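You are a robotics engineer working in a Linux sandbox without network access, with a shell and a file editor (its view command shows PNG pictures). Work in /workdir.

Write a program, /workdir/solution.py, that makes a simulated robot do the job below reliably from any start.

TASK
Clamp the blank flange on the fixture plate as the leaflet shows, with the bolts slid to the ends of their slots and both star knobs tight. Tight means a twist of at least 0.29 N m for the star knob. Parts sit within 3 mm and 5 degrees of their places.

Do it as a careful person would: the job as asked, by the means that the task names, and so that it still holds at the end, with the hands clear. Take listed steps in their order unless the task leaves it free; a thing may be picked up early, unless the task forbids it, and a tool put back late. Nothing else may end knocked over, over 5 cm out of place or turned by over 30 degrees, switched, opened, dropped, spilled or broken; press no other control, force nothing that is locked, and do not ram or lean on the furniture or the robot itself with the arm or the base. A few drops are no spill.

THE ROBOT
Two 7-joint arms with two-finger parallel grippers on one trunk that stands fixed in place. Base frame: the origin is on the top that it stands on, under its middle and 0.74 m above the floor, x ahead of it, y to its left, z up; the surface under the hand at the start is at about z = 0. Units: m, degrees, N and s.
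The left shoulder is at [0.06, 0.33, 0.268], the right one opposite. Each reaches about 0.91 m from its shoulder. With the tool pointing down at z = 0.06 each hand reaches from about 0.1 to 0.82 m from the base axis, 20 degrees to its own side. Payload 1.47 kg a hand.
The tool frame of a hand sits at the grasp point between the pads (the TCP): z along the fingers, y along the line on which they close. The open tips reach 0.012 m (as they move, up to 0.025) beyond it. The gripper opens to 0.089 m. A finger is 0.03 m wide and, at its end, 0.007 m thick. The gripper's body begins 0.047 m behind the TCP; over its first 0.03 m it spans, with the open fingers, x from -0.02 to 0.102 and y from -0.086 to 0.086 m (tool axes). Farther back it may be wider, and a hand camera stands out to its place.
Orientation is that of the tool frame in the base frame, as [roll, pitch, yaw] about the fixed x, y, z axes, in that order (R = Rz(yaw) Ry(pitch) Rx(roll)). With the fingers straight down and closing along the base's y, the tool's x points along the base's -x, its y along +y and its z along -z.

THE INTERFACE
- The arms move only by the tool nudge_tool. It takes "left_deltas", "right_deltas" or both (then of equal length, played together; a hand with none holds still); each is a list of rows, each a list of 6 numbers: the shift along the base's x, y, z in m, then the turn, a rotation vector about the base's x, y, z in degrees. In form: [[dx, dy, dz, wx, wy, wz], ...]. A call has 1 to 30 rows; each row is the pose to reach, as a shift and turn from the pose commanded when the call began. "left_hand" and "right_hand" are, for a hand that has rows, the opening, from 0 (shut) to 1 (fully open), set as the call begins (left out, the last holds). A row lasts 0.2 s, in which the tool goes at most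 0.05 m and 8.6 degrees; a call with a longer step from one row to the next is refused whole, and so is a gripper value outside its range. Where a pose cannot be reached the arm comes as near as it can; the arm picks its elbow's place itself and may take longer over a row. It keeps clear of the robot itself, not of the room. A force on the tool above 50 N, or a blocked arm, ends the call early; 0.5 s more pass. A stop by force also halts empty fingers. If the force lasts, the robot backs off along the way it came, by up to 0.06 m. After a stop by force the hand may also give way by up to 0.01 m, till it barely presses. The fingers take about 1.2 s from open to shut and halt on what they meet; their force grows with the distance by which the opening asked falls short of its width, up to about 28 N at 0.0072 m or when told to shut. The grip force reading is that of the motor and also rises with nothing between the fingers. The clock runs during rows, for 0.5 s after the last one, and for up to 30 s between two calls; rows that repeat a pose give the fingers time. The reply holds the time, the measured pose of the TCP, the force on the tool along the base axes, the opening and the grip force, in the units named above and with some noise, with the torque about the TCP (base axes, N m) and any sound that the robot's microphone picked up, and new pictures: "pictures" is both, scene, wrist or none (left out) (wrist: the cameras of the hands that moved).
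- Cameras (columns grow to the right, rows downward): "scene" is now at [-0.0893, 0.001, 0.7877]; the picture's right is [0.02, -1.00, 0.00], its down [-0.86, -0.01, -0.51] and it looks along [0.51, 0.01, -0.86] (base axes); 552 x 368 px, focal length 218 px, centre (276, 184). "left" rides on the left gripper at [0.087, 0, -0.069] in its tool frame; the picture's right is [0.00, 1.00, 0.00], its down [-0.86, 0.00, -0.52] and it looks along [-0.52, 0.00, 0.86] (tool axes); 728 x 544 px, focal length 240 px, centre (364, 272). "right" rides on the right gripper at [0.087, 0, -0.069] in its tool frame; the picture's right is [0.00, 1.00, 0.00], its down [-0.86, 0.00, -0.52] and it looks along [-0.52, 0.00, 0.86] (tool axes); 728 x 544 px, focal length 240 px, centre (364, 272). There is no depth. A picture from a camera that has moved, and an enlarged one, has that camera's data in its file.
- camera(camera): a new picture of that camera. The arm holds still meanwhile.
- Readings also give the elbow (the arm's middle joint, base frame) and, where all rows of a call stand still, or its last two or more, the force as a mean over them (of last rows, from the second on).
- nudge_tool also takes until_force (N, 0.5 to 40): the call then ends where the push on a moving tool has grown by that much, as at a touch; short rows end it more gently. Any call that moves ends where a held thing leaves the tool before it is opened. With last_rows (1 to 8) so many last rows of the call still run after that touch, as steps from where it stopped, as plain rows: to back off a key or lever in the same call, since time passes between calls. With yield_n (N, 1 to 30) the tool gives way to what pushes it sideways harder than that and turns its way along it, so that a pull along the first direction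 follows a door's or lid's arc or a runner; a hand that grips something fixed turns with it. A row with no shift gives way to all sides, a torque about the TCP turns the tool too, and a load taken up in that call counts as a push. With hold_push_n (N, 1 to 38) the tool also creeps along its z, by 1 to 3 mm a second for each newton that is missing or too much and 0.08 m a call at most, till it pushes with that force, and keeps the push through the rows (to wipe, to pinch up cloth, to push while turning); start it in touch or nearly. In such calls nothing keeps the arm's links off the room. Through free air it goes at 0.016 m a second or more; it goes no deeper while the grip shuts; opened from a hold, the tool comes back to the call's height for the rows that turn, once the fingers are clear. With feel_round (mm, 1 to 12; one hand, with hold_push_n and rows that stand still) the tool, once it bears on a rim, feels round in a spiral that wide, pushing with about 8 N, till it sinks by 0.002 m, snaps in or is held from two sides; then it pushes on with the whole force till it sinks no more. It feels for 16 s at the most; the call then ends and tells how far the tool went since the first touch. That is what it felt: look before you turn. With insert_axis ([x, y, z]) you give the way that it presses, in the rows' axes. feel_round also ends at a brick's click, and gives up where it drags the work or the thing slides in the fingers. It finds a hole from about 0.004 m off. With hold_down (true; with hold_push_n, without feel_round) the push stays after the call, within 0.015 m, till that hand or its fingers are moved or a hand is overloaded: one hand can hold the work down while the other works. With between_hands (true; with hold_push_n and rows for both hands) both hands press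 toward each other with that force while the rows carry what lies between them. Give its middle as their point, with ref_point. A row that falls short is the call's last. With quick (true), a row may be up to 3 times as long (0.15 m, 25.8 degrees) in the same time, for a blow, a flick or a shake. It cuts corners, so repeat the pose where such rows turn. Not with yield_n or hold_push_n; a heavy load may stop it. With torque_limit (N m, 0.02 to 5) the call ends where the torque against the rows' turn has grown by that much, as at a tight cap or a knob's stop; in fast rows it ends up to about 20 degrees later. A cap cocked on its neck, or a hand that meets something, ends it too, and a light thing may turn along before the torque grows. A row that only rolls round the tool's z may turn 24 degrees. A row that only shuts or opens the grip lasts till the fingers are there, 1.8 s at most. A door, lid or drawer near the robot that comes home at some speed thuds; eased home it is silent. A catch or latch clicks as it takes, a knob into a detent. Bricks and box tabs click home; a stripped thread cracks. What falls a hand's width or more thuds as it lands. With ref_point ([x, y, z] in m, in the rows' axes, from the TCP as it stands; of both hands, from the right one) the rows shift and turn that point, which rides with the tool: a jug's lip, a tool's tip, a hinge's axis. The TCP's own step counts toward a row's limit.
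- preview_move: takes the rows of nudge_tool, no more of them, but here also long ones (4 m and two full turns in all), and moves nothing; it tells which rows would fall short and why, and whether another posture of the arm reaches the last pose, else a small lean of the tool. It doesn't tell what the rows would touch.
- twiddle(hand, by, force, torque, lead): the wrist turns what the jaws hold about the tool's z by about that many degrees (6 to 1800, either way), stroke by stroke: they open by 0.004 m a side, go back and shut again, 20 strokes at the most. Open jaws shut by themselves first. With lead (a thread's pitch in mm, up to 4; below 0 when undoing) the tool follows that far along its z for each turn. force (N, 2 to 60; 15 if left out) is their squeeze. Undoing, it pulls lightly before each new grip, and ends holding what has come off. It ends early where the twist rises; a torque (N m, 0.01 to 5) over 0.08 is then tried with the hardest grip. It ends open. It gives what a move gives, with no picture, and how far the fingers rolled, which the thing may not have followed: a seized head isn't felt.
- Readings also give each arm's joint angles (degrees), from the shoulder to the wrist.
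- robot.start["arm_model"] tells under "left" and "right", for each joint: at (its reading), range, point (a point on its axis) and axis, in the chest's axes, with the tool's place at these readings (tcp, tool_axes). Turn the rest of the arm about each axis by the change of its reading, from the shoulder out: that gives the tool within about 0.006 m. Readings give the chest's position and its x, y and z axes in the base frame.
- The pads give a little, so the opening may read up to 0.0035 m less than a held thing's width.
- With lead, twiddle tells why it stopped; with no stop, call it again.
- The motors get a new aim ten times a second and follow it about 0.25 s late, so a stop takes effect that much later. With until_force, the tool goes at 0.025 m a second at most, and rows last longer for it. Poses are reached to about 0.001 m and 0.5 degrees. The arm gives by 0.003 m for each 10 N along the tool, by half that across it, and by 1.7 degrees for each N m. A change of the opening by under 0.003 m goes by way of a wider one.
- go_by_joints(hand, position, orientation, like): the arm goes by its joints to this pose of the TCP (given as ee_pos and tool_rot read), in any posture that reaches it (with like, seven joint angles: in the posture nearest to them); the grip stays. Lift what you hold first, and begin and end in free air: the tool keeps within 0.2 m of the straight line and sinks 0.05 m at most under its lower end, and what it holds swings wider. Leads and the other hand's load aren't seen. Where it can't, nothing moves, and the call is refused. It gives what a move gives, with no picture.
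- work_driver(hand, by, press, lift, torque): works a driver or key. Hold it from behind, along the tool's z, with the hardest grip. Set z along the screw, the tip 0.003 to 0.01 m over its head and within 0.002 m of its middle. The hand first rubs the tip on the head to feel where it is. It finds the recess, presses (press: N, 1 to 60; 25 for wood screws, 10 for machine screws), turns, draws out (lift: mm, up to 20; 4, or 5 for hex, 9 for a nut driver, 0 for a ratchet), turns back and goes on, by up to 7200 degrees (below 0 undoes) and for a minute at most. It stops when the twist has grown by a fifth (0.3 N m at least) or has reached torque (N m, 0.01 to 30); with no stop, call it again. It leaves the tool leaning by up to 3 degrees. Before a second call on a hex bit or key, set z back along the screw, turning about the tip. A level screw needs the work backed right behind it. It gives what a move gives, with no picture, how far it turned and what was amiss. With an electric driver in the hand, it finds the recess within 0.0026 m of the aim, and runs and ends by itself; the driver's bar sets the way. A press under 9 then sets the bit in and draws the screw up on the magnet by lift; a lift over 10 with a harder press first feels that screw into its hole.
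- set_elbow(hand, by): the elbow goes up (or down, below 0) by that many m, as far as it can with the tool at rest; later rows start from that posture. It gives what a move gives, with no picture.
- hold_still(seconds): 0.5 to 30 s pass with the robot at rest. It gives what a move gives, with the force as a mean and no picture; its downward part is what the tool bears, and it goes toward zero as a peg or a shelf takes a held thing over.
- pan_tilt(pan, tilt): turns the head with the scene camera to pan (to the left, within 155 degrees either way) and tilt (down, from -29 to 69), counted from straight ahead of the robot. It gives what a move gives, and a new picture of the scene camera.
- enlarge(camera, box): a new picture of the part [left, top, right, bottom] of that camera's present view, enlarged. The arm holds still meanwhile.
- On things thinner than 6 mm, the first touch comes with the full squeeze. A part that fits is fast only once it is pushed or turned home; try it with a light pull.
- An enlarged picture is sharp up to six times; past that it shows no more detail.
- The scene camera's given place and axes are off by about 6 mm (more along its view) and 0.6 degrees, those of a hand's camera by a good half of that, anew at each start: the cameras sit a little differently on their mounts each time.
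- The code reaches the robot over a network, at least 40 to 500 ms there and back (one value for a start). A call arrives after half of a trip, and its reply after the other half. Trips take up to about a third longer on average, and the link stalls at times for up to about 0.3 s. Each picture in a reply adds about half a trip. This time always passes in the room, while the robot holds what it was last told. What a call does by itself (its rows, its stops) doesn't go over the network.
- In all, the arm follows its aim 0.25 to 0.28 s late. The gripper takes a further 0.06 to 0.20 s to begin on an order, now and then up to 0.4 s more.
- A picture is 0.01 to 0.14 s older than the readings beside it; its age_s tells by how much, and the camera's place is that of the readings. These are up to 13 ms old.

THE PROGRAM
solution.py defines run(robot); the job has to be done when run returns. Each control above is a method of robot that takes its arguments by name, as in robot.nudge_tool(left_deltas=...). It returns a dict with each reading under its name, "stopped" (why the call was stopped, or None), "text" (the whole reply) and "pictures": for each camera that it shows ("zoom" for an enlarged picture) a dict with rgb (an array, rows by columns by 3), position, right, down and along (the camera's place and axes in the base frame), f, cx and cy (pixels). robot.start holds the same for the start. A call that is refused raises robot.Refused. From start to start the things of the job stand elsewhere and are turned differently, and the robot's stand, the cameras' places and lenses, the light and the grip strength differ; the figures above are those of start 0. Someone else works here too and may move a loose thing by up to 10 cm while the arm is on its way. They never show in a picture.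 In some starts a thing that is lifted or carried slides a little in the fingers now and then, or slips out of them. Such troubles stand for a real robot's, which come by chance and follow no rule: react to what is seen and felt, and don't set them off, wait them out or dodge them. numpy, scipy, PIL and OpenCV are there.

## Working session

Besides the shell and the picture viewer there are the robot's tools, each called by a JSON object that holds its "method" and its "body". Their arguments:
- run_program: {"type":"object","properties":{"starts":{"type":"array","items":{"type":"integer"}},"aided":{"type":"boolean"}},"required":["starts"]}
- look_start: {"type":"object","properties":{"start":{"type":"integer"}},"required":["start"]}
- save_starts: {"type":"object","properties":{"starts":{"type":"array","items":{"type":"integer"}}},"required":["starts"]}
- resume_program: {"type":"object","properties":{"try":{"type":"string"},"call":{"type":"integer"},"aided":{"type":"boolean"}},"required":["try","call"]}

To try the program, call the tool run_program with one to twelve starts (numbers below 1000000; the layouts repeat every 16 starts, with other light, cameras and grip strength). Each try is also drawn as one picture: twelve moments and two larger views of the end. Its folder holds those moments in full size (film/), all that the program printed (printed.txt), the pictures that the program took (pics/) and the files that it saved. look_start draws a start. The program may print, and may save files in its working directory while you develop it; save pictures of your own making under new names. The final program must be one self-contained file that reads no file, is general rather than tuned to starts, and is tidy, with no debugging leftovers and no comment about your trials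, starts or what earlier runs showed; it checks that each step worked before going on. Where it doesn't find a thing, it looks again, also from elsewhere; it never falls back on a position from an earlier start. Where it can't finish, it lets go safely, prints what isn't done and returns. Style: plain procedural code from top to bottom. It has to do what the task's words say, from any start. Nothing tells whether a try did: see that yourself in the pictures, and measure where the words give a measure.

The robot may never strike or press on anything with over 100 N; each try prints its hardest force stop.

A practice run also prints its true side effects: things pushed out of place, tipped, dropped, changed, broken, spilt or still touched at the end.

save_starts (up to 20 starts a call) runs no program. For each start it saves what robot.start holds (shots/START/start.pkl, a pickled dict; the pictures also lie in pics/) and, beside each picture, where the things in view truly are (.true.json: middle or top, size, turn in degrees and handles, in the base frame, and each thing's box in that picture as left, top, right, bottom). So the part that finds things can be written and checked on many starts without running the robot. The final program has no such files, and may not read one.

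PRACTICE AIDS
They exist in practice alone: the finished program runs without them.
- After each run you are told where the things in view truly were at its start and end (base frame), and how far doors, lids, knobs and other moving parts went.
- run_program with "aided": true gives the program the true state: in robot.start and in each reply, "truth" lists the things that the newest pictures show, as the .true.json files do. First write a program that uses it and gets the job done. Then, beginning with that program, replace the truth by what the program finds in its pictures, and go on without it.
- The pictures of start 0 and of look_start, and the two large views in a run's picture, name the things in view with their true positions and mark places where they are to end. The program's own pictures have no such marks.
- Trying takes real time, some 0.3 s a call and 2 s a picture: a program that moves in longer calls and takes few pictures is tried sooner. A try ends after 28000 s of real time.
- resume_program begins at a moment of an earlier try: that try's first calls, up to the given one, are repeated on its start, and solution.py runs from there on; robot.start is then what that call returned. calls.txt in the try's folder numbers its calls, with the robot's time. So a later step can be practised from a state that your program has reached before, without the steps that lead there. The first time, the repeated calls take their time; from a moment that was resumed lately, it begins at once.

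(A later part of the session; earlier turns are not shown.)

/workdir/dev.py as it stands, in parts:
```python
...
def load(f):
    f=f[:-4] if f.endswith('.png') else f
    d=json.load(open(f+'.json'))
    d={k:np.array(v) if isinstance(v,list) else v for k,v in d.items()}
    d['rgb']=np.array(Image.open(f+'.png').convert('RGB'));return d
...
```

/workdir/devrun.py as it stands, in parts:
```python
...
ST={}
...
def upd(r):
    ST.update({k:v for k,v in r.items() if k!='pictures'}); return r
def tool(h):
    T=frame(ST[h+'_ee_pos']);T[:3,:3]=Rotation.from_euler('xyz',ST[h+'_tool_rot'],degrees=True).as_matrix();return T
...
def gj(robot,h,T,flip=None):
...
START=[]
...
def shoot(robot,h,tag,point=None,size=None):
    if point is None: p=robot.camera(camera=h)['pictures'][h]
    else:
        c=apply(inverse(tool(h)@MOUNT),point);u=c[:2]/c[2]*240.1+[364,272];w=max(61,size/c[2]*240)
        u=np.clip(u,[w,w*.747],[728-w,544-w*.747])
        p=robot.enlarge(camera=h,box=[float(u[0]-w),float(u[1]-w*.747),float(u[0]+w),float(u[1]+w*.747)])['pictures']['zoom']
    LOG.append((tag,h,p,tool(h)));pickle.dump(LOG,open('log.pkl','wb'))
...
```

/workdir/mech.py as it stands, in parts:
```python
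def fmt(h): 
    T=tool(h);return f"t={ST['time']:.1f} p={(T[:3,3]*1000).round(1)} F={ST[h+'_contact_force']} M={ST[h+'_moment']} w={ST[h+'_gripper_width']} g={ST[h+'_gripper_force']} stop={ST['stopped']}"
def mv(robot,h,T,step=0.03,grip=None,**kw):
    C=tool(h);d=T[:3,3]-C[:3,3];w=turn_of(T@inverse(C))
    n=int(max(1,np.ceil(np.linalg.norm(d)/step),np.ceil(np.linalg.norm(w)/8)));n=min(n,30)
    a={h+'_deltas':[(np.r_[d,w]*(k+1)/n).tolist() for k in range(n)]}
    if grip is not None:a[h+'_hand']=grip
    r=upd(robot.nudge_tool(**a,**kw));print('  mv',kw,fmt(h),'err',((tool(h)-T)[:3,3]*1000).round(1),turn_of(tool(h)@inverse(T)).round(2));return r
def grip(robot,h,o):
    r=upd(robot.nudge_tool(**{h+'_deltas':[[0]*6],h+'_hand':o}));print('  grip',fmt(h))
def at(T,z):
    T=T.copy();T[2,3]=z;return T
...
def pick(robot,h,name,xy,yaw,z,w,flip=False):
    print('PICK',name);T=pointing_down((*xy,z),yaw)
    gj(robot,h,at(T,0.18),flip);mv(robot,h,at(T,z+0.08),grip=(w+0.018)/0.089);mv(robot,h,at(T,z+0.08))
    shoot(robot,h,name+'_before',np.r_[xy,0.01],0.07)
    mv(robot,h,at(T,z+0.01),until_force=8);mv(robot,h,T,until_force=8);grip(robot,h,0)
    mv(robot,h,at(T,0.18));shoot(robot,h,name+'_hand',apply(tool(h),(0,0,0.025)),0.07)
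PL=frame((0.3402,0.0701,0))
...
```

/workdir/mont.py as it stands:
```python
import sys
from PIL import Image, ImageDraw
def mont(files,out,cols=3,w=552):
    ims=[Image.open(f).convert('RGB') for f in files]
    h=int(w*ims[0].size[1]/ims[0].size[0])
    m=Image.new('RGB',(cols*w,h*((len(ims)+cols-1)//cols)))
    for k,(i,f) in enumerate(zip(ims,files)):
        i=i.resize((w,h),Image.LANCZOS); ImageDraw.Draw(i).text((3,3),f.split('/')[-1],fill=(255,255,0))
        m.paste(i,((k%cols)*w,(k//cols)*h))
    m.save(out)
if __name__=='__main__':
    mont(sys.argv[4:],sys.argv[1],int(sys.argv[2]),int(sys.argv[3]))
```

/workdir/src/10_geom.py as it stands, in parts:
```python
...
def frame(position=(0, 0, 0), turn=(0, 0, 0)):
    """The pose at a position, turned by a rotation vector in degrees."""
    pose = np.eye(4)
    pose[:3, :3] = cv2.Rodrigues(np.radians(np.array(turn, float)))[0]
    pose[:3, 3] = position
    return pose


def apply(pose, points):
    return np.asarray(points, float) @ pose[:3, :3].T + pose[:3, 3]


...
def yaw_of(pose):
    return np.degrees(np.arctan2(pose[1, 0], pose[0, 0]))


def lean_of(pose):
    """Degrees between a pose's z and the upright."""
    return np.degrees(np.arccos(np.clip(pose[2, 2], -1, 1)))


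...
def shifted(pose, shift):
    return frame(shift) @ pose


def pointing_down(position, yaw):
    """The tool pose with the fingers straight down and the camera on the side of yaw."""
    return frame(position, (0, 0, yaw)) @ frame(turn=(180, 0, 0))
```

```bash
cd /workdir && cat > exp.py <<'EOF'
def run(robot):
    START.append(pickle.load(open('/workdir/shots/0/start.pkl','rb')) if 'arm_model' not in robot.start else robot.start);upd(robot.start)
    h='right'
    G=pointing_down((0.170,-0.248,0.018),35)@frame(turn=(0,-20,0))@frame((0,0,-0.022))
    gj(robot,h,G@frame((0,0,-0.12)),False);grip(robot,h,0.065/0.089);gj(robot,h,G@frame((0,0,-0.05)),False)
    shoot(robot,h,'knob_before',(0.170,-0.248,0.018),0.07)
    gj(robot,h,G@frame((0,0,-0.008)),False);mv(robot,h,G,until_force=8);grip(robot,h,0)
    mv(robot,h,G@frame((0,0,-0.08)));shoot(robot,h,'knob_hand',apply(tool(h),(0,0,0.025)),0.07)
    G=shifted(G,(0.13,0.05,0));gj(robot,h,shifted(G,(0,0,0.07)),False);gj(robot,h,shifted(G,(0,0,0.006)),False)
    mv(robot,h,shifted(G,(0,0,-0.005)),step=0.002,until_force=4);grip(robot,h,0.065/0.089);mv(robot,h,G@frame((0,0,-0.08)))
    pick(robot,h,'knob',(0.300,-0.198),35,0.040,0.045)
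    T=PL@pointing_down((0,0.087,0.040+0.090),60)
    gj(robot,h,at(T,0.18),False);gj(robot,h,at(T,0.135),False)
    shoot(robot,h,'knob_over',apply(tool(h),(0,0,0.03)),0.07)
    mv(robot,h,at(T,0.12),step=0.002,until_force=5)
    for k in range(8):
        r=upd(robot.twiddle(hand=h,by=720,lead=1.75,torque=0.4));print(fmt(h),{k:v for k,v in r.items() if not k.startswith(('left','right','chest','head','text','pic','truth'))},yaw_of(tool(h)))
        shoot(robot,h,'knob_tw',apply(tool(h),(0,0,0.03)),0.07)
        print([(t['centre'],t['yaw'],t['tilt']) for t in robot.camera(camera=h)['truth'] if t['name'] in('star knob','slot bolt')])
        if r['stopped']: break
EOF
cat src/10_geom.py src/20_model.py src/40_kin.py devrun.py mech.py exp.py > solution.py
```

```text
(no output)
```

{"method": "resume_program", "body": {"try": "runs/009_start0", "call": 200, "aided": true}}

```text
start 0: the program ran to its end; ended at 500 s after 39 calls; force stops 0; side effects: none; picture: runs/012_start0/film.png
truly, at the start (base frame, m): centring plug middle [0.177, 0.086, 0.023], turned 138.0 degrees; blank flange middle [0.459, 0.442, 0.016], turned 14.0 degrees; heel post middle [0.369, 0.296, 0.02], turned -12.0 degrees; slot bolt middle [0.362, -0.402, 0.039], turned -164.0 degrees; clamp strap middle [0.513, -0.228, 0.007], turned 117.0 degrees; thick washer middle [0.429, -0.09, 0.004], turned -49.0 degrees; heel post middle [0.194, 0.296, 0.02], turned -94.0 degrees; slot bolt middle [0.377, -0.215, 0.039], turned 136.0 degrees; clamp strap middle [0.363, -0.321, 0.007], turned -175.0 degrees; thick washer middle [0.509, -0.327, 0.004], turned 34.0 degrees; star knob middle [0.17, -0.248, 0.015], turned 35.0 degrees; star knob middle [0.198, -0.332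, 0.015], turned -132.0 degrees; leaflet middle [0.607, 0.069, 0.133], turned -95.0 degrees; pin holder middle [0.265, 0.37, 0.011], turned -90.0 degrees
truly, at the end (base frame, m): centring plug middle [0.34, 0.07, 0.043], turned 167.0 degrees; blank flange middle [0.34, 0.07, 0.06], turned -97.0 degrees; heel post middle [0.34, 0.198, 0.042], turned -101.0 degrees; slot bolt middle [0.34, -0.017, 0.051], turned -90.0 degrees; clamp strap middle [0.339, 0.166, 0.061], turned 89.0 degrees; thick washer middle [0.429, -0.09, 0.004], turned -49.0 degrees; heel post middle [0.194, 0.296, 0.02], turned -94.0 degrees; slot bolt middle [0.339, 0.157, 0.052], turned 177.0 degrees; clamp strap middle [0.337, -0.051, 0.079], turned 52.0 degrees; thick washer middle [0.338, 0.157, 0.072], turned 122.0 degrees; star knob middle [0.339, 0.157, 0.091], turned -2.0 degrees; star knob middle [0.198, -0.332, 0.015], turned -132.0 degrees; pin holder middle [0.265, 0.37, 0.011], turned -90.0 degrees; leaflet middle [0.607, 0.069, 0.133], turned -95.0 degrees
8, 0.0] M=[-0.05, -0.01, 0.02] w=0.0636 g=0.0 stop=None err [-0.2  0.5 -1. ] [ 0.19  0.25 -0.1 ]
  mv {'until_force': 8} t=313.5 p=[ 300.5 -197.5   39.8] F=[-0.1, -0.3, -0.1] M=[0.01, 0.0, 0.02] w=0.0636 g=0.1 stop=None err [ 0.5  0.5 -0.2] [-0.39  0.21 -0.1 ]
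  grip t=315.4 p=[ 300.5 -197.5   40. ] F=[-0.5, -0.4, 1.1] M=[0.0, 0.01, -0.01] w=0.0453 g=27.3 stop=None
  mv {} t=317.1 p=[ 303.  -198.   182.7] F=[-0.8, 0.1, -0.8] M=[-0.02, 0.02, -0.01] w=0.0453 g=27.4 stop=None err [3.  0.  2.7] [-0.03  0.22 -0.1 ]
gj right 2.9 s err [-0.1 -0.2  0. ] [ 0.1  0.1 -0.2] [60. 20. -0. 99.  0. 61.  0.] [58.9, 19.9, 1.4, 99.2, -0.5, 60.9, 0.6] None
gj right 1.7 s err [-0.2  0.  -0.3] [-0.   0.1 -0.2] [ 60.  23.  -0. 103.   0.  54.   0.] [58.6, 22.9, 1.7, 102.6, -0.7, 54.6, 0.8] None
  mv {'until_force': 5} t=323.7 p=[340.5 157.9 125.8] F=[0.0, 0.1, 0.5] M=[-0.04, -0.02, 0.0] w=0.0453 g=26.9 stop=stopped in row 6 (right hand): the force on the tool changed by as much as was asked; the commanded pose now lies on the row's line, as far along as the tool got err [0.3 0.8 5.8] [0.  0.  0.2]
t=366.7 p=[338.4 157.5 122.4] F=[0.4, 0.0, -0.3] M=[0.0, 0.02, 0.03] w=0.0672 g=0.1 stop=None {'stopped': None, 'time': 366.7, 'fingers rolled': 720.0, 'strokes': 5} -119.99999999999999
[([0.34, -0.017, 0.051], -90.0, 0), ([0.339, 0.157, 0.051], 177.0, 0), ([0.339, 0.157, 0.097], 60.0, 0), ([0.198, -0.332, 0.015], -132.0, 0)]
t=420.0 p=[338.1 156.9 120.4] F=[-0.9, -0.3, 0.2] M=[0.0, 0.01, 0.05] w=0.0672 g=0.0 stop=None {'stopped': None, 'time': 420.0, 'fingers rolled': 720.0, 'strokes': 5} -119.99999999999999
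[([0.34, -0.017, 0.051], -90.0, 0), ([0.338, 0.157, 0.051], 177.0, 0), ([0.338, 0.157, 0.094], 60.0, 0), ([0.198, -0.332, 0.015], -132.0, 0)]
t=473.4 p=[339.1 157.  117.8] F=[0.2, 0.3, -0.1] M=[0.01, 0.01, 0.01] w=0.0672 g=0.1 stop=None {'stopped': None, 'time': 473.4, 'fingers rolled': 720.0, 'strokes': 5} -120.10000000000001
[([0.34, -0.017, 0.051], -90.0, 0), ([0.339, 0.157, 0.052], 177.0, 0), ([0.339, 0.157, 0.091], 61.0, 0), ([0.198, -0.332, 0.015], -132.0, 0)]
t=499.3 p=[339.1 157.  117.7] F=[-0.2, -0.8, 0.8] M=[-0.01, 0.02, 0.0] w=0.0667 g=0.1 stop=the twist at the wrist rose to the torque asked for {'stopped': 'the twist at the wrist rose to the torque asked for', 'time': 499.3, 'fingers rolled': 47.0, 'strokes': 2} 58.29999999999999
[([0.34, -0.017, 0.051], -90.0, 0), ([0.339, 0.157, 0.052], 177.0, 0), ([0.339, 0.157, 0.091], -2.0, 0), ([0.198, -0.332, 0.015], -132.0, 0)]
```

```bash
cd /workdir && cut -c1-210 runs/012_start0/printed.txt | sed 's/stopped in row//; s/the force on the tool changed.*/FORCE/' | head -22; python3 mont.py pics/m.png 5 380 runs/012_start0/pics/*zoom.png; cat runs/012_start0/pics/*right.true.json 2>/dev/null | head -c 600; ls runs/012_start0 runs/012_start0/pics | head -50
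```

```text
gj right 2.0 s err [-0.2  0.1 -0.1] [-0.  -0.1  0.1] [ 34. -36.   1. 160.   1.  76.   0.] [34.5, -35.9, 1.5, 159.8, 1.0, 75.9, 0.1] None
  grip t=289.5 p=[ 209.3 -220.2  150.8] F=[-0.3, 0.1, 0.1] M=[-0.01, -0.01, 0.04] w=0.0649 g=0.1 stop=None
gj right 1.1 s err [-0.6  0.2 -0.6] [-0.1  0.   0.1] [ 35. -33.   2. 170.   1.  63.   0.] [34.5, -32.7, 2.0, 170.1, 1.4, 62.6, -0.1] None
gj right 1.2 s err [-0.  -0.1 -0.5] [-0.1 -0.1  0.2] [ 35. -27.   2. 175.   1.  52.   0.] [34.4, -27.2, 2.3, 175.1, 1.7, 52.1, -0.2] None
  mv {'until_force': 8} t=292.7 p=[ 176.7 -244.1   38.2] F=[0.3, -0.9, -0.1] M=[-0.03, 0.01, 0.03] w=0.0649 g=0.0 stop=None err [ 0.5 -0.4 -0.5] [-0.02 -0.14 -0.37]
  grip t=294.6 p=[ 176.8 -244.1   38.3] F=[0.2, -0.4, 0.1] M=[0.0, -0.01, -0.03] w=0.0452 g=27.5 stop=None
  mv {} t=295.9 p=[ 199.  -228.3  115.5] F=[-0.1, 0.6, -0.7] M=[0.03, 0.02, 0.0] w=0.0452 g=27.1 stop=None err [ 0.4 -0.3  1.7] [-0.02  0.35  0.23]
gj right 2.2 s err [-0.2 -0.  -0.4] [0.  0.  0.2] [ 28.  -9.   2. 147.  -2.  63.  -4.] [30.3, -9.2, 0.0, 146.6, -1.9, 62.6, -3.7] None
gj right 1.8 s err [-0.1  0.1 -0.1] [ 0.   0.1 -0. ] [ 79.   1. -49. 149.  -1.  50.  -4.] [67.6, 0.9, -37.5, 149.4, -1.5, 50.0, -3.9] None
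  mv {'until_force': 4} t=301.6 p=[ 305.5 -194.1   38.2] F=[0.0, -0.5, 0.3] M=[0.01, -0.04, -0.04] w=0.0452 g=26.9 stop= 6 (right hand): FORCE
  grip t=303.1 p=[ 305.5 -194.1   38.2] F=[0.4, 0.3, 0.1] M=[-0.01, 0.0, -0.01] w=0.0652 g=0.1 stop=None
  mv {} t=304.4 p=[ 327.6 -177.2  115.7] F=[0.0, 0.9, -0.7] M=[0.01, 0.0, -0.03] w=0.0652 g=0.1 stop=None err [-1.   0.8  1.9] [ 0.02 -0.35  0.07]
PICK knob
gj right 1.7 s err [-0.5  0.2  0.3] [ 0.2 -0.2 -0.1] [ 26. -38.   3. 158.   2.  60.  -8.] [25.6, -38.1, 3.2, 158.1, 2.3, 59.7, -8.0] None
  mv {} t=308.1 p=[ 299.  -198.   118.7] F=[0.4, 0.4, -0.1] M=[0.06, 0.01, 0.04] w=0.0636 g=0.0 stop=None err [-1.   0.  -1.3] [-0.28  0.05 -0.1 ]
  mv {} t=308.9 p=[ 300.5 -198.6  120.2] F=[-0.7, -0.3, 0.0] M=[0.01, 0.01, -0.02] w=0.0636 g=0.0 stop=None err [ 0.5 -0.6  0.2] [0.22 0.03 0.4 ]
  mv {'until_force': 8} t=312.5 p=[ 299.8 -197.5   49. ] F=[-0.3, 0.8, 0.0] M=[-0.05, -0.01, 0.02] w=0.0636 g=0.0 stop=None err [-0.2  0.5 -1. ] [ 0.19  0.25 -0.1 ]
  mv {'until_force': 8} t=313.5 p=[ 300.5 -197.5   39.8] F=[-0.1, -0.3, -0.1] M=[0.01, 0.0, 0.02] w=0.0636 g=0.1 stop=None err [ 0.5  0.5 -0.2] [-0.39  0.21 -0.1 ]
  grip t=315.4 p=[ 300.5 -197.5   40. ] F=[-0.5, -0.4, 1.1] M=[0.0, 0.01, -0.01] w=0.0453 g=27.3 stop=None
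  mv {} t=317.1 p=[ 303.  -198.   182.7] F=[-0.8, 0.1, -0.8] M=[-0.02, 0.02, -0.01] w=0.0453 g=27.4 stop=None err [3.  0.  2.7] [-0.03  0.22 -0.1 ]
gj right 2.9 s err [-0.1 -0.2  0. ] [ 0.1  0.1 -0.2] [60. 20. -0. 99.  0. 61.  0.] [58.9, 19.9, 1.4, 99.2, -0.5, 60.9, 0.6] None
gj right 1.7 s err [-0.2  0.  -0.3] [-0.   0.1 -0.2] [ 60.  23.  -0. 103.   0.  54.   0.] [58.6, 22.9, 1.7, 102.6, -0.7, 54.6, 0.8] None
runs/012_start0:
calls.txt
film
film.png
log.pkl
pics
printed.txt
solution.py

runs/012_start0/pics:
240_zoom.json
240_zoom.png
245_zoom.json
245_zoom.png
255_zoom.json
255_zoom.png
260_zoom.json
260_zoom.png
264_zoom.json
264_zoom.png
268_zoom.json
268_zoom.png
269_right.json
269_right.png
272_zoom.json
272_zoom.png
273_right.json
273_right.png
276_zoom.json
276_zoom.png
277_right.json
277_right.png
280_zoom.json
280_zoom.png
281_right.json
281_right.png
```

View /workdir/pics/m.png

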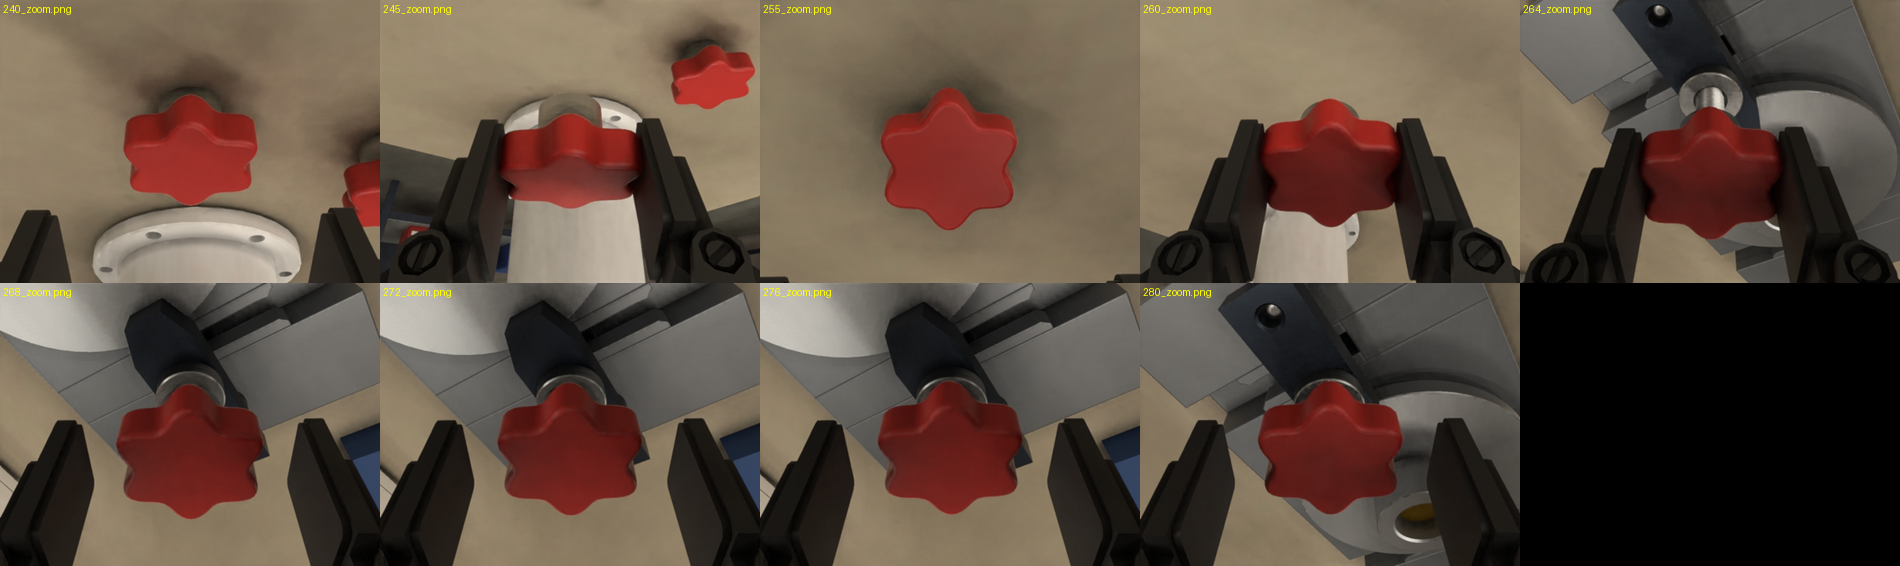

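```bash
cd /workdir && grep -n twiddle runs/012_start0/calls.txt | head -2
cat > exp.py <<'EOF'
def roll(robot,h,deg,dxyz,step,**kw):
    n=int(np.ceil(abs(deg)/step))
    r=upd(robot.nudge_tool(**{h+'_deltas':[(np.r_[dxyz,0,0,deg]*(k+1)/n).tolist() for k in range(n)]},**kw));print('  roll',deg,fmt(h),'yaw',round(yaw_of(tool(h)),1),'J7',ST[h+'_joint angles'][6],'lean',round(180-lean_of(tool(h)),2))
def run(robot):
    START.append(pickle.load(open('/workdir/shots/0/start.pkl','rb')) if 'arm_model' not in robot.start else robot.start);upd(robot.start)
    h='right'
    def truth():print([(t['centre'],t['yaw'],t['tilt']) for t in robot.camera(camera=h)['truth'] if t['name'] in('star knob','slot bolt','clamp strap') and t['centre'][1]>0.1])
    c=np.array([0.3405,0.1571])
    roll(robot,h,-120,(0,0,-0.0006),15,torque_limit=0.12)
    z=tool(h)[2,3];truth()
    for k in range(12):
        grip(robot,h,0.062/0.089)
        roll(robot,h,240,(0,0,0),24)
        T=pointing_down((*c,z),yaw_of(tool(h)));mv(robot,h,T)
        grip(robot,h,0)
        roll(robot,h,-240,(0,0,-0.00175*240/360),20,torque_limit=0.12)
        z-=0.00175*240/360
        if k%3==2: truth()
        if ST['stopped']:break
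    truth()
    for k in range(25):
        roll(robot,h,-4,(0,0,0),4)
        if abs(ST[h+'_moment'][2])>0.55:break
    truth()
    upd(robot.hold_still(seconds=1));print(fmt(h))
    grip(robot,h,0.062/0.089);truth()
EOF
cat src/10_geom.py src/20_model.py src/40_kin.py devrun.py mech.py exp.py > solution.py
```

```text
228:228 366.7 s twiddle
231:231 420.0 s twiddle
```

{"method": "resume_program", "body": {"try": "runs/012_start0", "call": 227, "aided": true}}

```text
start 0: the program ran to its end; ended at 434 s after 74 calls; force stops 0; side effects: none; picture: runs/013_start0/film.png
truly, at the start (base frame, m): centring plug middle [0.177, 0.086, 0.023], turned 138.0 degrees; blank flange middle [0.459, 0.442, 0.016], turned 14.0 degrees; heel post middle [0.369, 0.296, 0.02], turned -12.0 degrees; slot bolt middle [0.362, -0.402, 0.039], turned -164.0 degrees; clamp strap middle [0.513, -0.228, 0.007], turned 117.0 degrees; thick washer middle [0.429, -0.09, 0.004], turned -49.0 degrees; heel post middle [0.194, 0.296, 0.02], turned -94.0 degrees; slot bolt middle [0.377, -0.215, 0.039], turned 136.0 degrees; clamp strap middle [0.363, -0.321, 0.007], turned -175.0 degrees; thick washer middle [0.509, -0.327, 0.004], turned 34.0 degrees; star knob middle [0.17, -0.248, 0.015], turned 35.0 degrees; star knob middle [0.198, -0.332, 0.015], turned -132.0 degrees; leaflet middle [0.607, 0.069, 0.133], turned -95.0 degrees; pin holder middle [0.265, 0.37, 0.011], turned -90.0 degrees
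truly, at the end (base frame, m): centring plug middle [0.34, 0.07, 0.043], turned 167.0 degrees; blank flange middle [0.34, 0.07, 0.06], turned -97.0 degrees; heel post middle [0.34, 0.198, 0.042], turned -101.0 degrees; slot bolt middle [0.34, -0.017, 0.051], turned -90.0 degrees; clamp strap middle [0.34, 0.165, 0.061], turned 90.0 degrees; heel post middle [0.194, 0.296, 0.02], turned -94.0 degrees; slot bolt middle [0.339, 0.157, 0.052], turned 176.0 degrees; clamp strap middle [0.337, -0.051, 0.079], turned 52.0 degrees; thick washer middle [0.34, 0.157, 0.072], turned 123.0 degrees; star knob middle [0.339, 0.157, 0.091], turned -17.0 degrees; star knob middle [0.198, -0.332, 0.015], turned -132.0 degrees; pin holder middle [0.265, 0.37, 0.011], turned -90.0 degrees; leaflet middle [0.607, 0.069, 0.133], turned -95.0 degrees
 0.0, 0.5] M=[0.03, -0.02, 0.19] w=0.0451 g=25.5 stop=None yaw 42.3 J7 17.5 lean 0.14
  roll -4 t=418.8 p=[339.5 157.1 116.5] F=[1.7, 1.5, -0.4] M=[-0.03, 0.04, 0.2] w=0.0451 g=26.1 stop=None yaw 38.4 J7 21.2 lean 0.14
  roll -4 t=419.6 p=[339.5 157.1 116.5] F=[1.8, 0.3, -0.2] M=[-0.01, -0.01, 0.19] w=0.0451 g=25.6 stop=None yaw 34.2 J7 25.2 lean 0.14
  roll -4 t=420.4 p=[339.5 157.1 116.5] F=[0.9, -0.9, 0.1] M=[0.02, 0.06, 0.21] w=0.0451 g=25.6 stop=None yaw 30.4 J7 28.9 lean 0.14
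  roll -4 t=421.2 p=[339.6 157.1 116.5] F=[0.7, -0.5, -0.7] M=[-0.02, -0.01, 0.21] w=0.0451 g=26.0 stop=None yaw 26.3 J7 32.7 lean 0.1
  roll -4 t=422.1 p=[339.5 157.1 116.5] F=[0.9, 1.2, -2.3] M=[0.04, -0.02, 0.25] w=0.0451 g=25.7 stop=None yaw 22.4 J7 36.5 lean 0.22
  roll -4 t=422.9 p=[339.5 157.1 116.5] F=[1.4, -0.9, 0.5] M=[0.0, 0.02, 0.25] w=0.0451 g=25.6 stop=None yaw 18.5 J7 40.2 lean 0.1
  roll -4 t=423.7 p=[339.6 157.1 116.5] F=[0.1, 0.2, -0.5] M=[-0.03, 0.02, 0.32] w=0.0451 g=25.6 stop=None yaw 14.6 J7 43.9 lean 0.1
  roll -4 t=424.5 p=[339.5 157.1 116.5] F=[0.4, -1.0, -0.1] M=[-0.01, -0.02, 0.34] w=0.0451 g=25.9 stop=None yaw 10.5 J7 47.7 lean 0.1
  roll -4 t=425.3 p=[339.5 157.1 116.5] F=[1.0, 1.1, -2.1] M=[0.01, -0.03, 0.35] w=0.0451 g=25.6 stop=None yaw 6.6 J7 51.5 lean 0.14
  roll -4 t=426.2 p=[339.5 157.1 116.5] F=[-0.6, -0.3, -0.1] M=[-0.04, 0.02, 0.41] w=0.0451 g=25.3 stop=None yaw 2.5 J7 55.4 lean 0.1
  roll -4 t=427.0 p=[339.5 157.1 116.5] F=[-0.3, -0.2, -0.8] M=[0.02, 0.04, 0.42] w=0.0451 g=25.4 stop=None yaw -1.2 J7 59.0 lean 0.14
  roll -4 t=427.8 p=[339.5 157.1 116.5] F=[4.0, 1.0, -2.2] M=[0.03, 0.04, 0.51] w=0.0451 g=25.3 stop=None yaw -5.4 J7 62.9 lean 0.14
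  roll -4 t=428.7 p=[339.5 157.1 116.5] F=[0.4, 0.0, 0.0] M=[-0.04, -0.07, 0.47] w=0.0451 g=25.6 stop=None yaw -9.2 J7 66.5 lean 0.14
  roll -4 t=429.5 p=[339.5 157.1 116.5] F=[1.0, -1.1, 0.4] M=[0.06, 0.05, 0.51] w=0.0451 g=25.9 stop=None yaw -13.1 J7 70.3 lean 0.14
  roll -4 t=430.3 p=[339.5 157.1 116.5] F=[0.5, 0.4, -0.3] M=[-0.06, -0.09, 0.61] w=0.0451 g=25.5 stop=None yaw -17.0 J7 74.0 lean 0.14
[([0.34, 0.166, 0.061], 90.0, 0), ([0.339, 0.157, 0.052], 176.0, 0), ([0.339, 0.157, 0.091], -16.0, 0)]
t=432.1 p=[339.5 157.1 116.5] F=[0.2, 0.1, 0.5] M=[-0.1, -0.09, 0.35] w=0.0451 g=25.8 stop=None
  grip t=433.3 p=[339.5 157.1 116.4] F=[-0.7, 0.6, -0.1] M=[0.01, 0.0, 0.02] w=0.0623 g=0.0 stop=None
[([0.34, 0.165, 0.061], 90.0, 0), ([0.339, 0.157, 0.052], 176.0, 0), ([0.339, 0.157, 0.091], -17.0, 0)]
```

```bash
cd /workdir && cut -c1-330 runs/013_start0/printed.txt | sed 's/stopped in row//; s/the force on the tool changed.*/FORCE/; s/; the commanded pose.*got//' | grep -v '  grip'
```

```text
  roll -120 t=326.0 p=[340.2 156.4 125.9] F=[-0.3, -2.9, -0.2] M=[-0.23, 0.0, 0.07] w=0.0452 g=27.5 stop=None yaw -60.1 J7 115.3 lean 0.57
[([0.34, 0.165, 0.061], 90.0, 0), ([0.339, 0.157, 0.051], 177.0, 1), ([0.339, 0.158, 0.1], -60.0, 1)]
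  roll 240 t=330.2 p=[340.2 157.  126. ] F=[-0.1, -0.5, -0.2] M=[0.02, 0.01, -0.02] w=0.0625 g=0.1 stop=None yaw -179.7 J7 -113.0 lean 0.36
  mv {} t=331.0 p=[339.7 157.2 126.1] F=[0.3, -0.5, 0.4] M=[0.03, -0.02, 0.01] w=0.0625 g=0.1 stop=None err [-0.8  0.1  0.2] [ 0.2 -0.2 -0.1]
  roll -240 t=336.0 p=[340.  157.5 125.2] F=[-3.1, -0.1, -0.1] M=[0.0, 0.27, 0.04] w=0.0449 g=27.1 stop=None yaw -60.0 J7 114.0 lean 0.4
  roll 240 t=340.0 p=[340.6 157.6 124.4] F=[-0.5, -0.1, 0.0] M=[-0.03, 0.01, 0.03] w=0.0611 g=0.0 stop=None yaw -179.6 J7 -112.3 lean 0.3
  mv {} t=340.8 p=[340.7 156.9 125.5] F=[-0.6, 0.3, 0.1] M=[-0.03, 0.01, 0.0] w=0.0611 g=0.1 stop=None err [ 0.2 -0.2  0.8] [ 0.1  0.2 -0.2]
  roll -240 t=345.9 p=[339.4 157.7 124.6] F=[-1.2, 1.5, 1.1] M=[0.11, 0.21, 0.05] w=0.0448 g=27.3 stop=None yaw -60.2 J7 114.4 lean 0.32
  roll 240 t=349.7 p=[340.1 157.  124. ] F=[0.0, 0.7, -0.1] M=[0.03, -0.02, 0.0] w=0.0619 g=0.1 stop=None yaw -179.7 J7 -112.4 lean 0.14
  mv {} t=350.5 p=[341.8 157.3 123.5] F=[0.2, -0.3, 0.3] M=[-0.01, -0.02, 0.02] w=0.0616 g=0.1 stop=None err [ 1.3  0.2 -0.1] [-0.4  0.4 -0.4]
  roll -240 t=355.5 p=[339.8 157.9 122.6] F=[-2.8, 1.8, -0.7] M=[0.19, 0.27, 0.04] w=0.0451 g=27.1 stop=None yaw -59.8 J7 114.0 lean 0.32
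[([0.34, 0.166, 0.061], 90.0, 0), ([0.34, 0.157, 0.051], 177.0, 1), ([0.34, 0.156, 0.097], -60.0, 1)]
  roll 240 t=359.6 p=[340.7 156.3 121.6] F=[0.2, -0.2, -0.1] M=[-0.03, 0.01, -0.02] w=0.0622 g=0.1 stop=None yaw -179.7 J7 -112.3 lean 0.36
  mv {} t=360.4 p=[340.5 157.5 123.8] F=[-1.3, -0.2, 0.0] M=[-0.03, -0.06, 0.01] w=0.0622 g=0.1 stop=None err [0.  0.4 1.4] [ 0.3  0.1 -0.2]
  roll -240 t=365.4 p=[339.4 157.6 122.8] F=[-2.8, -0.5, 0.3] M=[-0.1, 0.27, 0.05] w=0.0448 g=27.1 stop=None yaw -60.0 J7 114.0 lean 0.61
  roll 240 t=369.3 p=[340.5 157.7 122.4] F=[-0.2, 0.0, 0.5] M=[0.0, -0.04, 0.01] w=0.0621 g=0.0 stop=None yaw -179.6 J7 -112.3 lean 0.14
  mv {} t=370.2 p=[340.1 156.2 120.7] F=[0.2, 1.4, 0.3] M=[-0.02, 0.04, -0.01] w=0.0621 g=0.0 stop=None err [-0.4 -0.9 -0.5] [ 0.  -0.1 -0.4]
  roll -240 t=375.2 p=[340.6 157.8 120.2] F=[-2.5, -0.6, 0.0] M=[0.0, 0.31, 0.02] w=0.0446 g=26.8 stop=None yaw -60.1 J7 113.6 lean 0.57
  roll 240 t=379.2 p=[340.2 157.7 121. ] F=[-0.6, -0.4, -0.5] M=[0.01, -0.01, -0.01] w=0.0614 g=0.0 stop=None yaw -179.8 J7 -112.4 lean 0.32
  mv {} t=380.0 p=[341.4 156.  119.5] F=[0.4, 1.0, 0.4] M=[0.02, -0.02, 0.04] w=0.0614 g=0.0 stop=None err [ 0.9 -1.1 -0.6] [ 0.  -0.2 -0.1]
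  roll -240 t=384.8 p=[339.3 157.9 119. ] F=[-1.7, 0.8, 2.7] M=[0.1, 0.24, 0.04] w=0.0453 g=27.7 stop=None yaw -60.1 J7 113.9 lean 0.5
[([0.34, 0.165, 0.061], 90.0, 0), ([0.34, 0.157, 0.051], 177.0, 1), ([0.34, 0.156, 0.093], -59.0, 1)]
  roll 240 t=388.8 p=[341.4 156.3 117.3] F=[-0.3, 0.9, 0.3] M=[0.03, -0.02, -0.02] w=0.0624 g=0.1 stop=None yaw -179.5 J7 -112.5 lean 0.41
  mv {} t=389.6 p=[339.9 157.6 119.5] F=[0.2, -0.4, -0.2] M=[0.01, 0.0, 0.01] w=0.0624 g=0.0 stop=None err [-0.6  0.5  0.6] [-0.1  0.1 -0.1]
  roll -240 t=394.6 p=[339.5 157.8 117.9] F=[-3.8, -1.3, -0.1] M=[-0.08, 0.24, 0.04] w=0.0448 g=27.2 stop=None yaw -59.8 J7 114.4 lean 0.36
  roll 240 t=398.5 p=[340.3 156.9 118.5] F=[0.0, -0.6, 0.4] M=[0.01, 0.05, 0.01] w=0.0622 g=0.1 stop=None yaw -179.4 J7 -112.9 lean 0.22
  mv {} t=399.3 p=[340.  158.1 117.4] F=[-1.0, 0.0, 0.0] M=[-0.03, 0.01, 0.03] w=0.0622 g=0.1 stop=None err [-0.5  1.  -0.3] [-0.3  0.1 -0.2]
  roll -240 t=404.3 p=[339.5 157.4 116.1] F=[-2.7, 0.5, -0.4] M=[0.05, 0.23, 0.0] w=0.0448 g=27.2 stop=None yaw -59.9 J7 114.2 lean 0.22
  roll 240 t=408.1 p=[340.8 156.7 116.5] F=[-0.2, -0.2, 0.1] M=[-0.03, -0.02, -0.01] w=0.0614 g=0.1 stop=None yaw -179.5 J7 -112.3 lean 0.14
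  mv {} t=408.9 p=[340.6 156.7 116.3] F=[-0.7, -0.5, -0.4] M=[0.01, -0.02, 0.0] w=0.0614 g=0.1 stop=None err [ 0.1 -0.4 -0.3] [-0.2 -0.  -0.4]
  roll -240 t=414.3 p=[339.5 157.3 116.6] F=[-0.7, -0.4, 0.7] M=[0.04, -0.02, -0.05] w=0.0451 g=25.5 stop= 7 (right hand): the torque grew by the amount asked; the commanded pose is now the measured one yaw 57.9 J7 2.6 lean 0.2
[([0.34, 0.165, 0.061], 90.0, 0), ([0.339, 0.157, 0.052], 177.0, 0), ([0.339, 0.157, 0.091], 59.0, 0)]
[([0.34, 0.165, 0.061], 90.0, 0), ([0.339, 0.157, 0.052], 177.0, 0), ([0.339, 0.157, 0.091], 59.0, 0)]
  roll -4 t=415.4 p=[339.5 157.1 116.6] F=[1.6, 1.2, -0.5] M=[-0.01, -0.03, 0.12] w=0.0451 g=25.9 stop=None yaw 54.2 J7 6.3 lean 0.14
  roll -4 t=416.3 p=[339.5 157.1 116.6] F=[0.3, 0.3, -0.4] M=[0.02, 0.03, 0.15] w=0.0451 g=26.1 stop=None yaw 50.2 J7 10.0 lean 0.14
  roll -4 t=417.1 p=[339.5 157.1 116.5] F=[0.4, -0.8, -0.2] M=[0.02, 0.01, 0.13] w=0.0451 g=25.8 stop=None yaw 46.3 J7 13.7 lean 0.14
  roll -4 t=418.0 p=[339.5 157.1 116.5] F=[2.7, 0.0, 0.5] M=[0.03, -0.02, 0.19] w=0.0451 g=25.5 stop=None yaw 42.3 J7 17.5 lean 0.14
  roll -4 t=418.8 p=[339.5 157.1 116.5] F=[1.7, 1.5, -0.4] M=[-0.03, 0.04, 0.2] w=0.0451 g=26.1 stop=None yaw 38.4 J7 21.2 lean 0.14
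  roll -4 t=419.6 p=[339.5 157.1 116.5] F=[1.8, 0.3, -0.2] M=[-0.01, -0.01, 0.19] w=0.0451 g=25.6 stop=None yaw 34.2 J7 25.2 lean 0.14
  roll -4 t=420.4 p=[339.5 157.1 116.5] F=[0.9, -0.9, 0.1] M=[0.02, 0.06, 0.21] w=0.0451 g=25.6 stop=None yaw 30.4 J7 28.9 lean 0.14
  roll -4 t=421.2 p=[339.6 157.1 116.5] F=[0.7, -0.5, -0.7] M=[-0.02, -0.01, 0.21] w=0.0451 g=26.0 stop=None yaw 26.3 J7 32.7 lean 0.1
  roll -4 t=422.1 p=[339.5 157.1 116.5] F=[0.9, 1.2, -2.3] M=[0.04, -0.02, 0.25] w=0.0451 g=25.7 stop=None yaw 22.4 J7 36.5 lean 0.22
  roll -4 t=422.9 p=[339.5 157.1 116.5] F=[1.4, -0.9, 0.5] M=[0.0, 0.02, 0.25] w=0.0451 g=25.6 stop=None yaw 18.5 J7 40.2 lean 0.1
  roll -4 t=423.7 p=[339.6 157.1 116.5] F=[0.1, 0.2, -0.5] M=[-0.03, 0.02, 0.32] w=0.0451 g=25.6 stop=None yaw 14.6 J7 43.9 lean 0.1
  roll -4 t=424.5 p=[339.5 157.1 116.5] F=[0.4, -1.0, -0.1] M=[-0.01, -0.02, 0.34] w=0.0451 g=25.9 stop=None yaw 10.5 J7 47.7 lean 0.1
  roll -4 t=425.3 p=[339.5 157.1 116.5] F=[1.0, 1.1, -2.1] M=[0.01, -0.03, 0.35] w=0.0451 g=25.6 stop=None yaw 6.6 J7 51.5 lean 0.14
  roll -4 t=426.2 p=[339.5 157.1 116.5] F=[-0.6, -0.3, -0.1] M=[-0.04, 0.02, 0.41] w=0.0451 g=25.3 stop=None yaw 2.5 J7 55.4 lean 0.1
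  roll -4 t=427.0 p=[339.5 157.1 116.5] F=[-0.3, -0.2, -0.8] M=[0.02, 0.04, 0.42] w=0.0451 g=25.4 stop=None yaw -1.2 J7 59.0 lean 0.14
  roll -4 t=427.8 p=[339.5 157.1 116.5] F=[4.0, 1.0, -2.2] M=[0.03, 0.04, 0.51] w=0.0451 g=25.3 stop=None yaw -5.4 J7 62.9 lean 0.14
  roll -4 t=428.7 p=[339.5 157.1 116.5] F=[0.4, 0.0, 0.0] M=[-0.04, -0.07, 0.47] w=0.0451 g=25.6 stop=None yaw -9.2 J7 66.5 lean 0.14
  roll -4 t=429.5 p=[339.5 157.1 116.5] F=[1.0, -1.1, 0.4] M=[0.06, 0.05, 0.51] w=0.0451 g=25.9 stop=None yaw -13.1 J7 70.3 lean 0.14
  roll -4 t=430.3 p=[339.5 157.1 116.5] F=[0.5, 0.4, -0.3] M=[-0.06, -0.09, 0.61] w=0.0451 g=25.5 stop=None yaw -17.0 J7 74.0 lean 0.14
[([0.34, 0.166, 0.061], 90.0, 0), ([0.339, 0.157, 0.052], 176.0, 0), ([0.339, 0.157, 0.091], -16.0, 0)]
t=432.1 p=[339.5 157.1 116.5] F=[0.2, 0.1, 0.5] M=[-0.1, -0.09, 0.35] w=0.0451 g=25.8 stop=None
[([0.34, 0.165, 0.061], 90.0, 0), ([0.339, 0.157, 0.052], 176.0, 0), ([0.339, 0.157, 0.091], -17.0, 0)]
```

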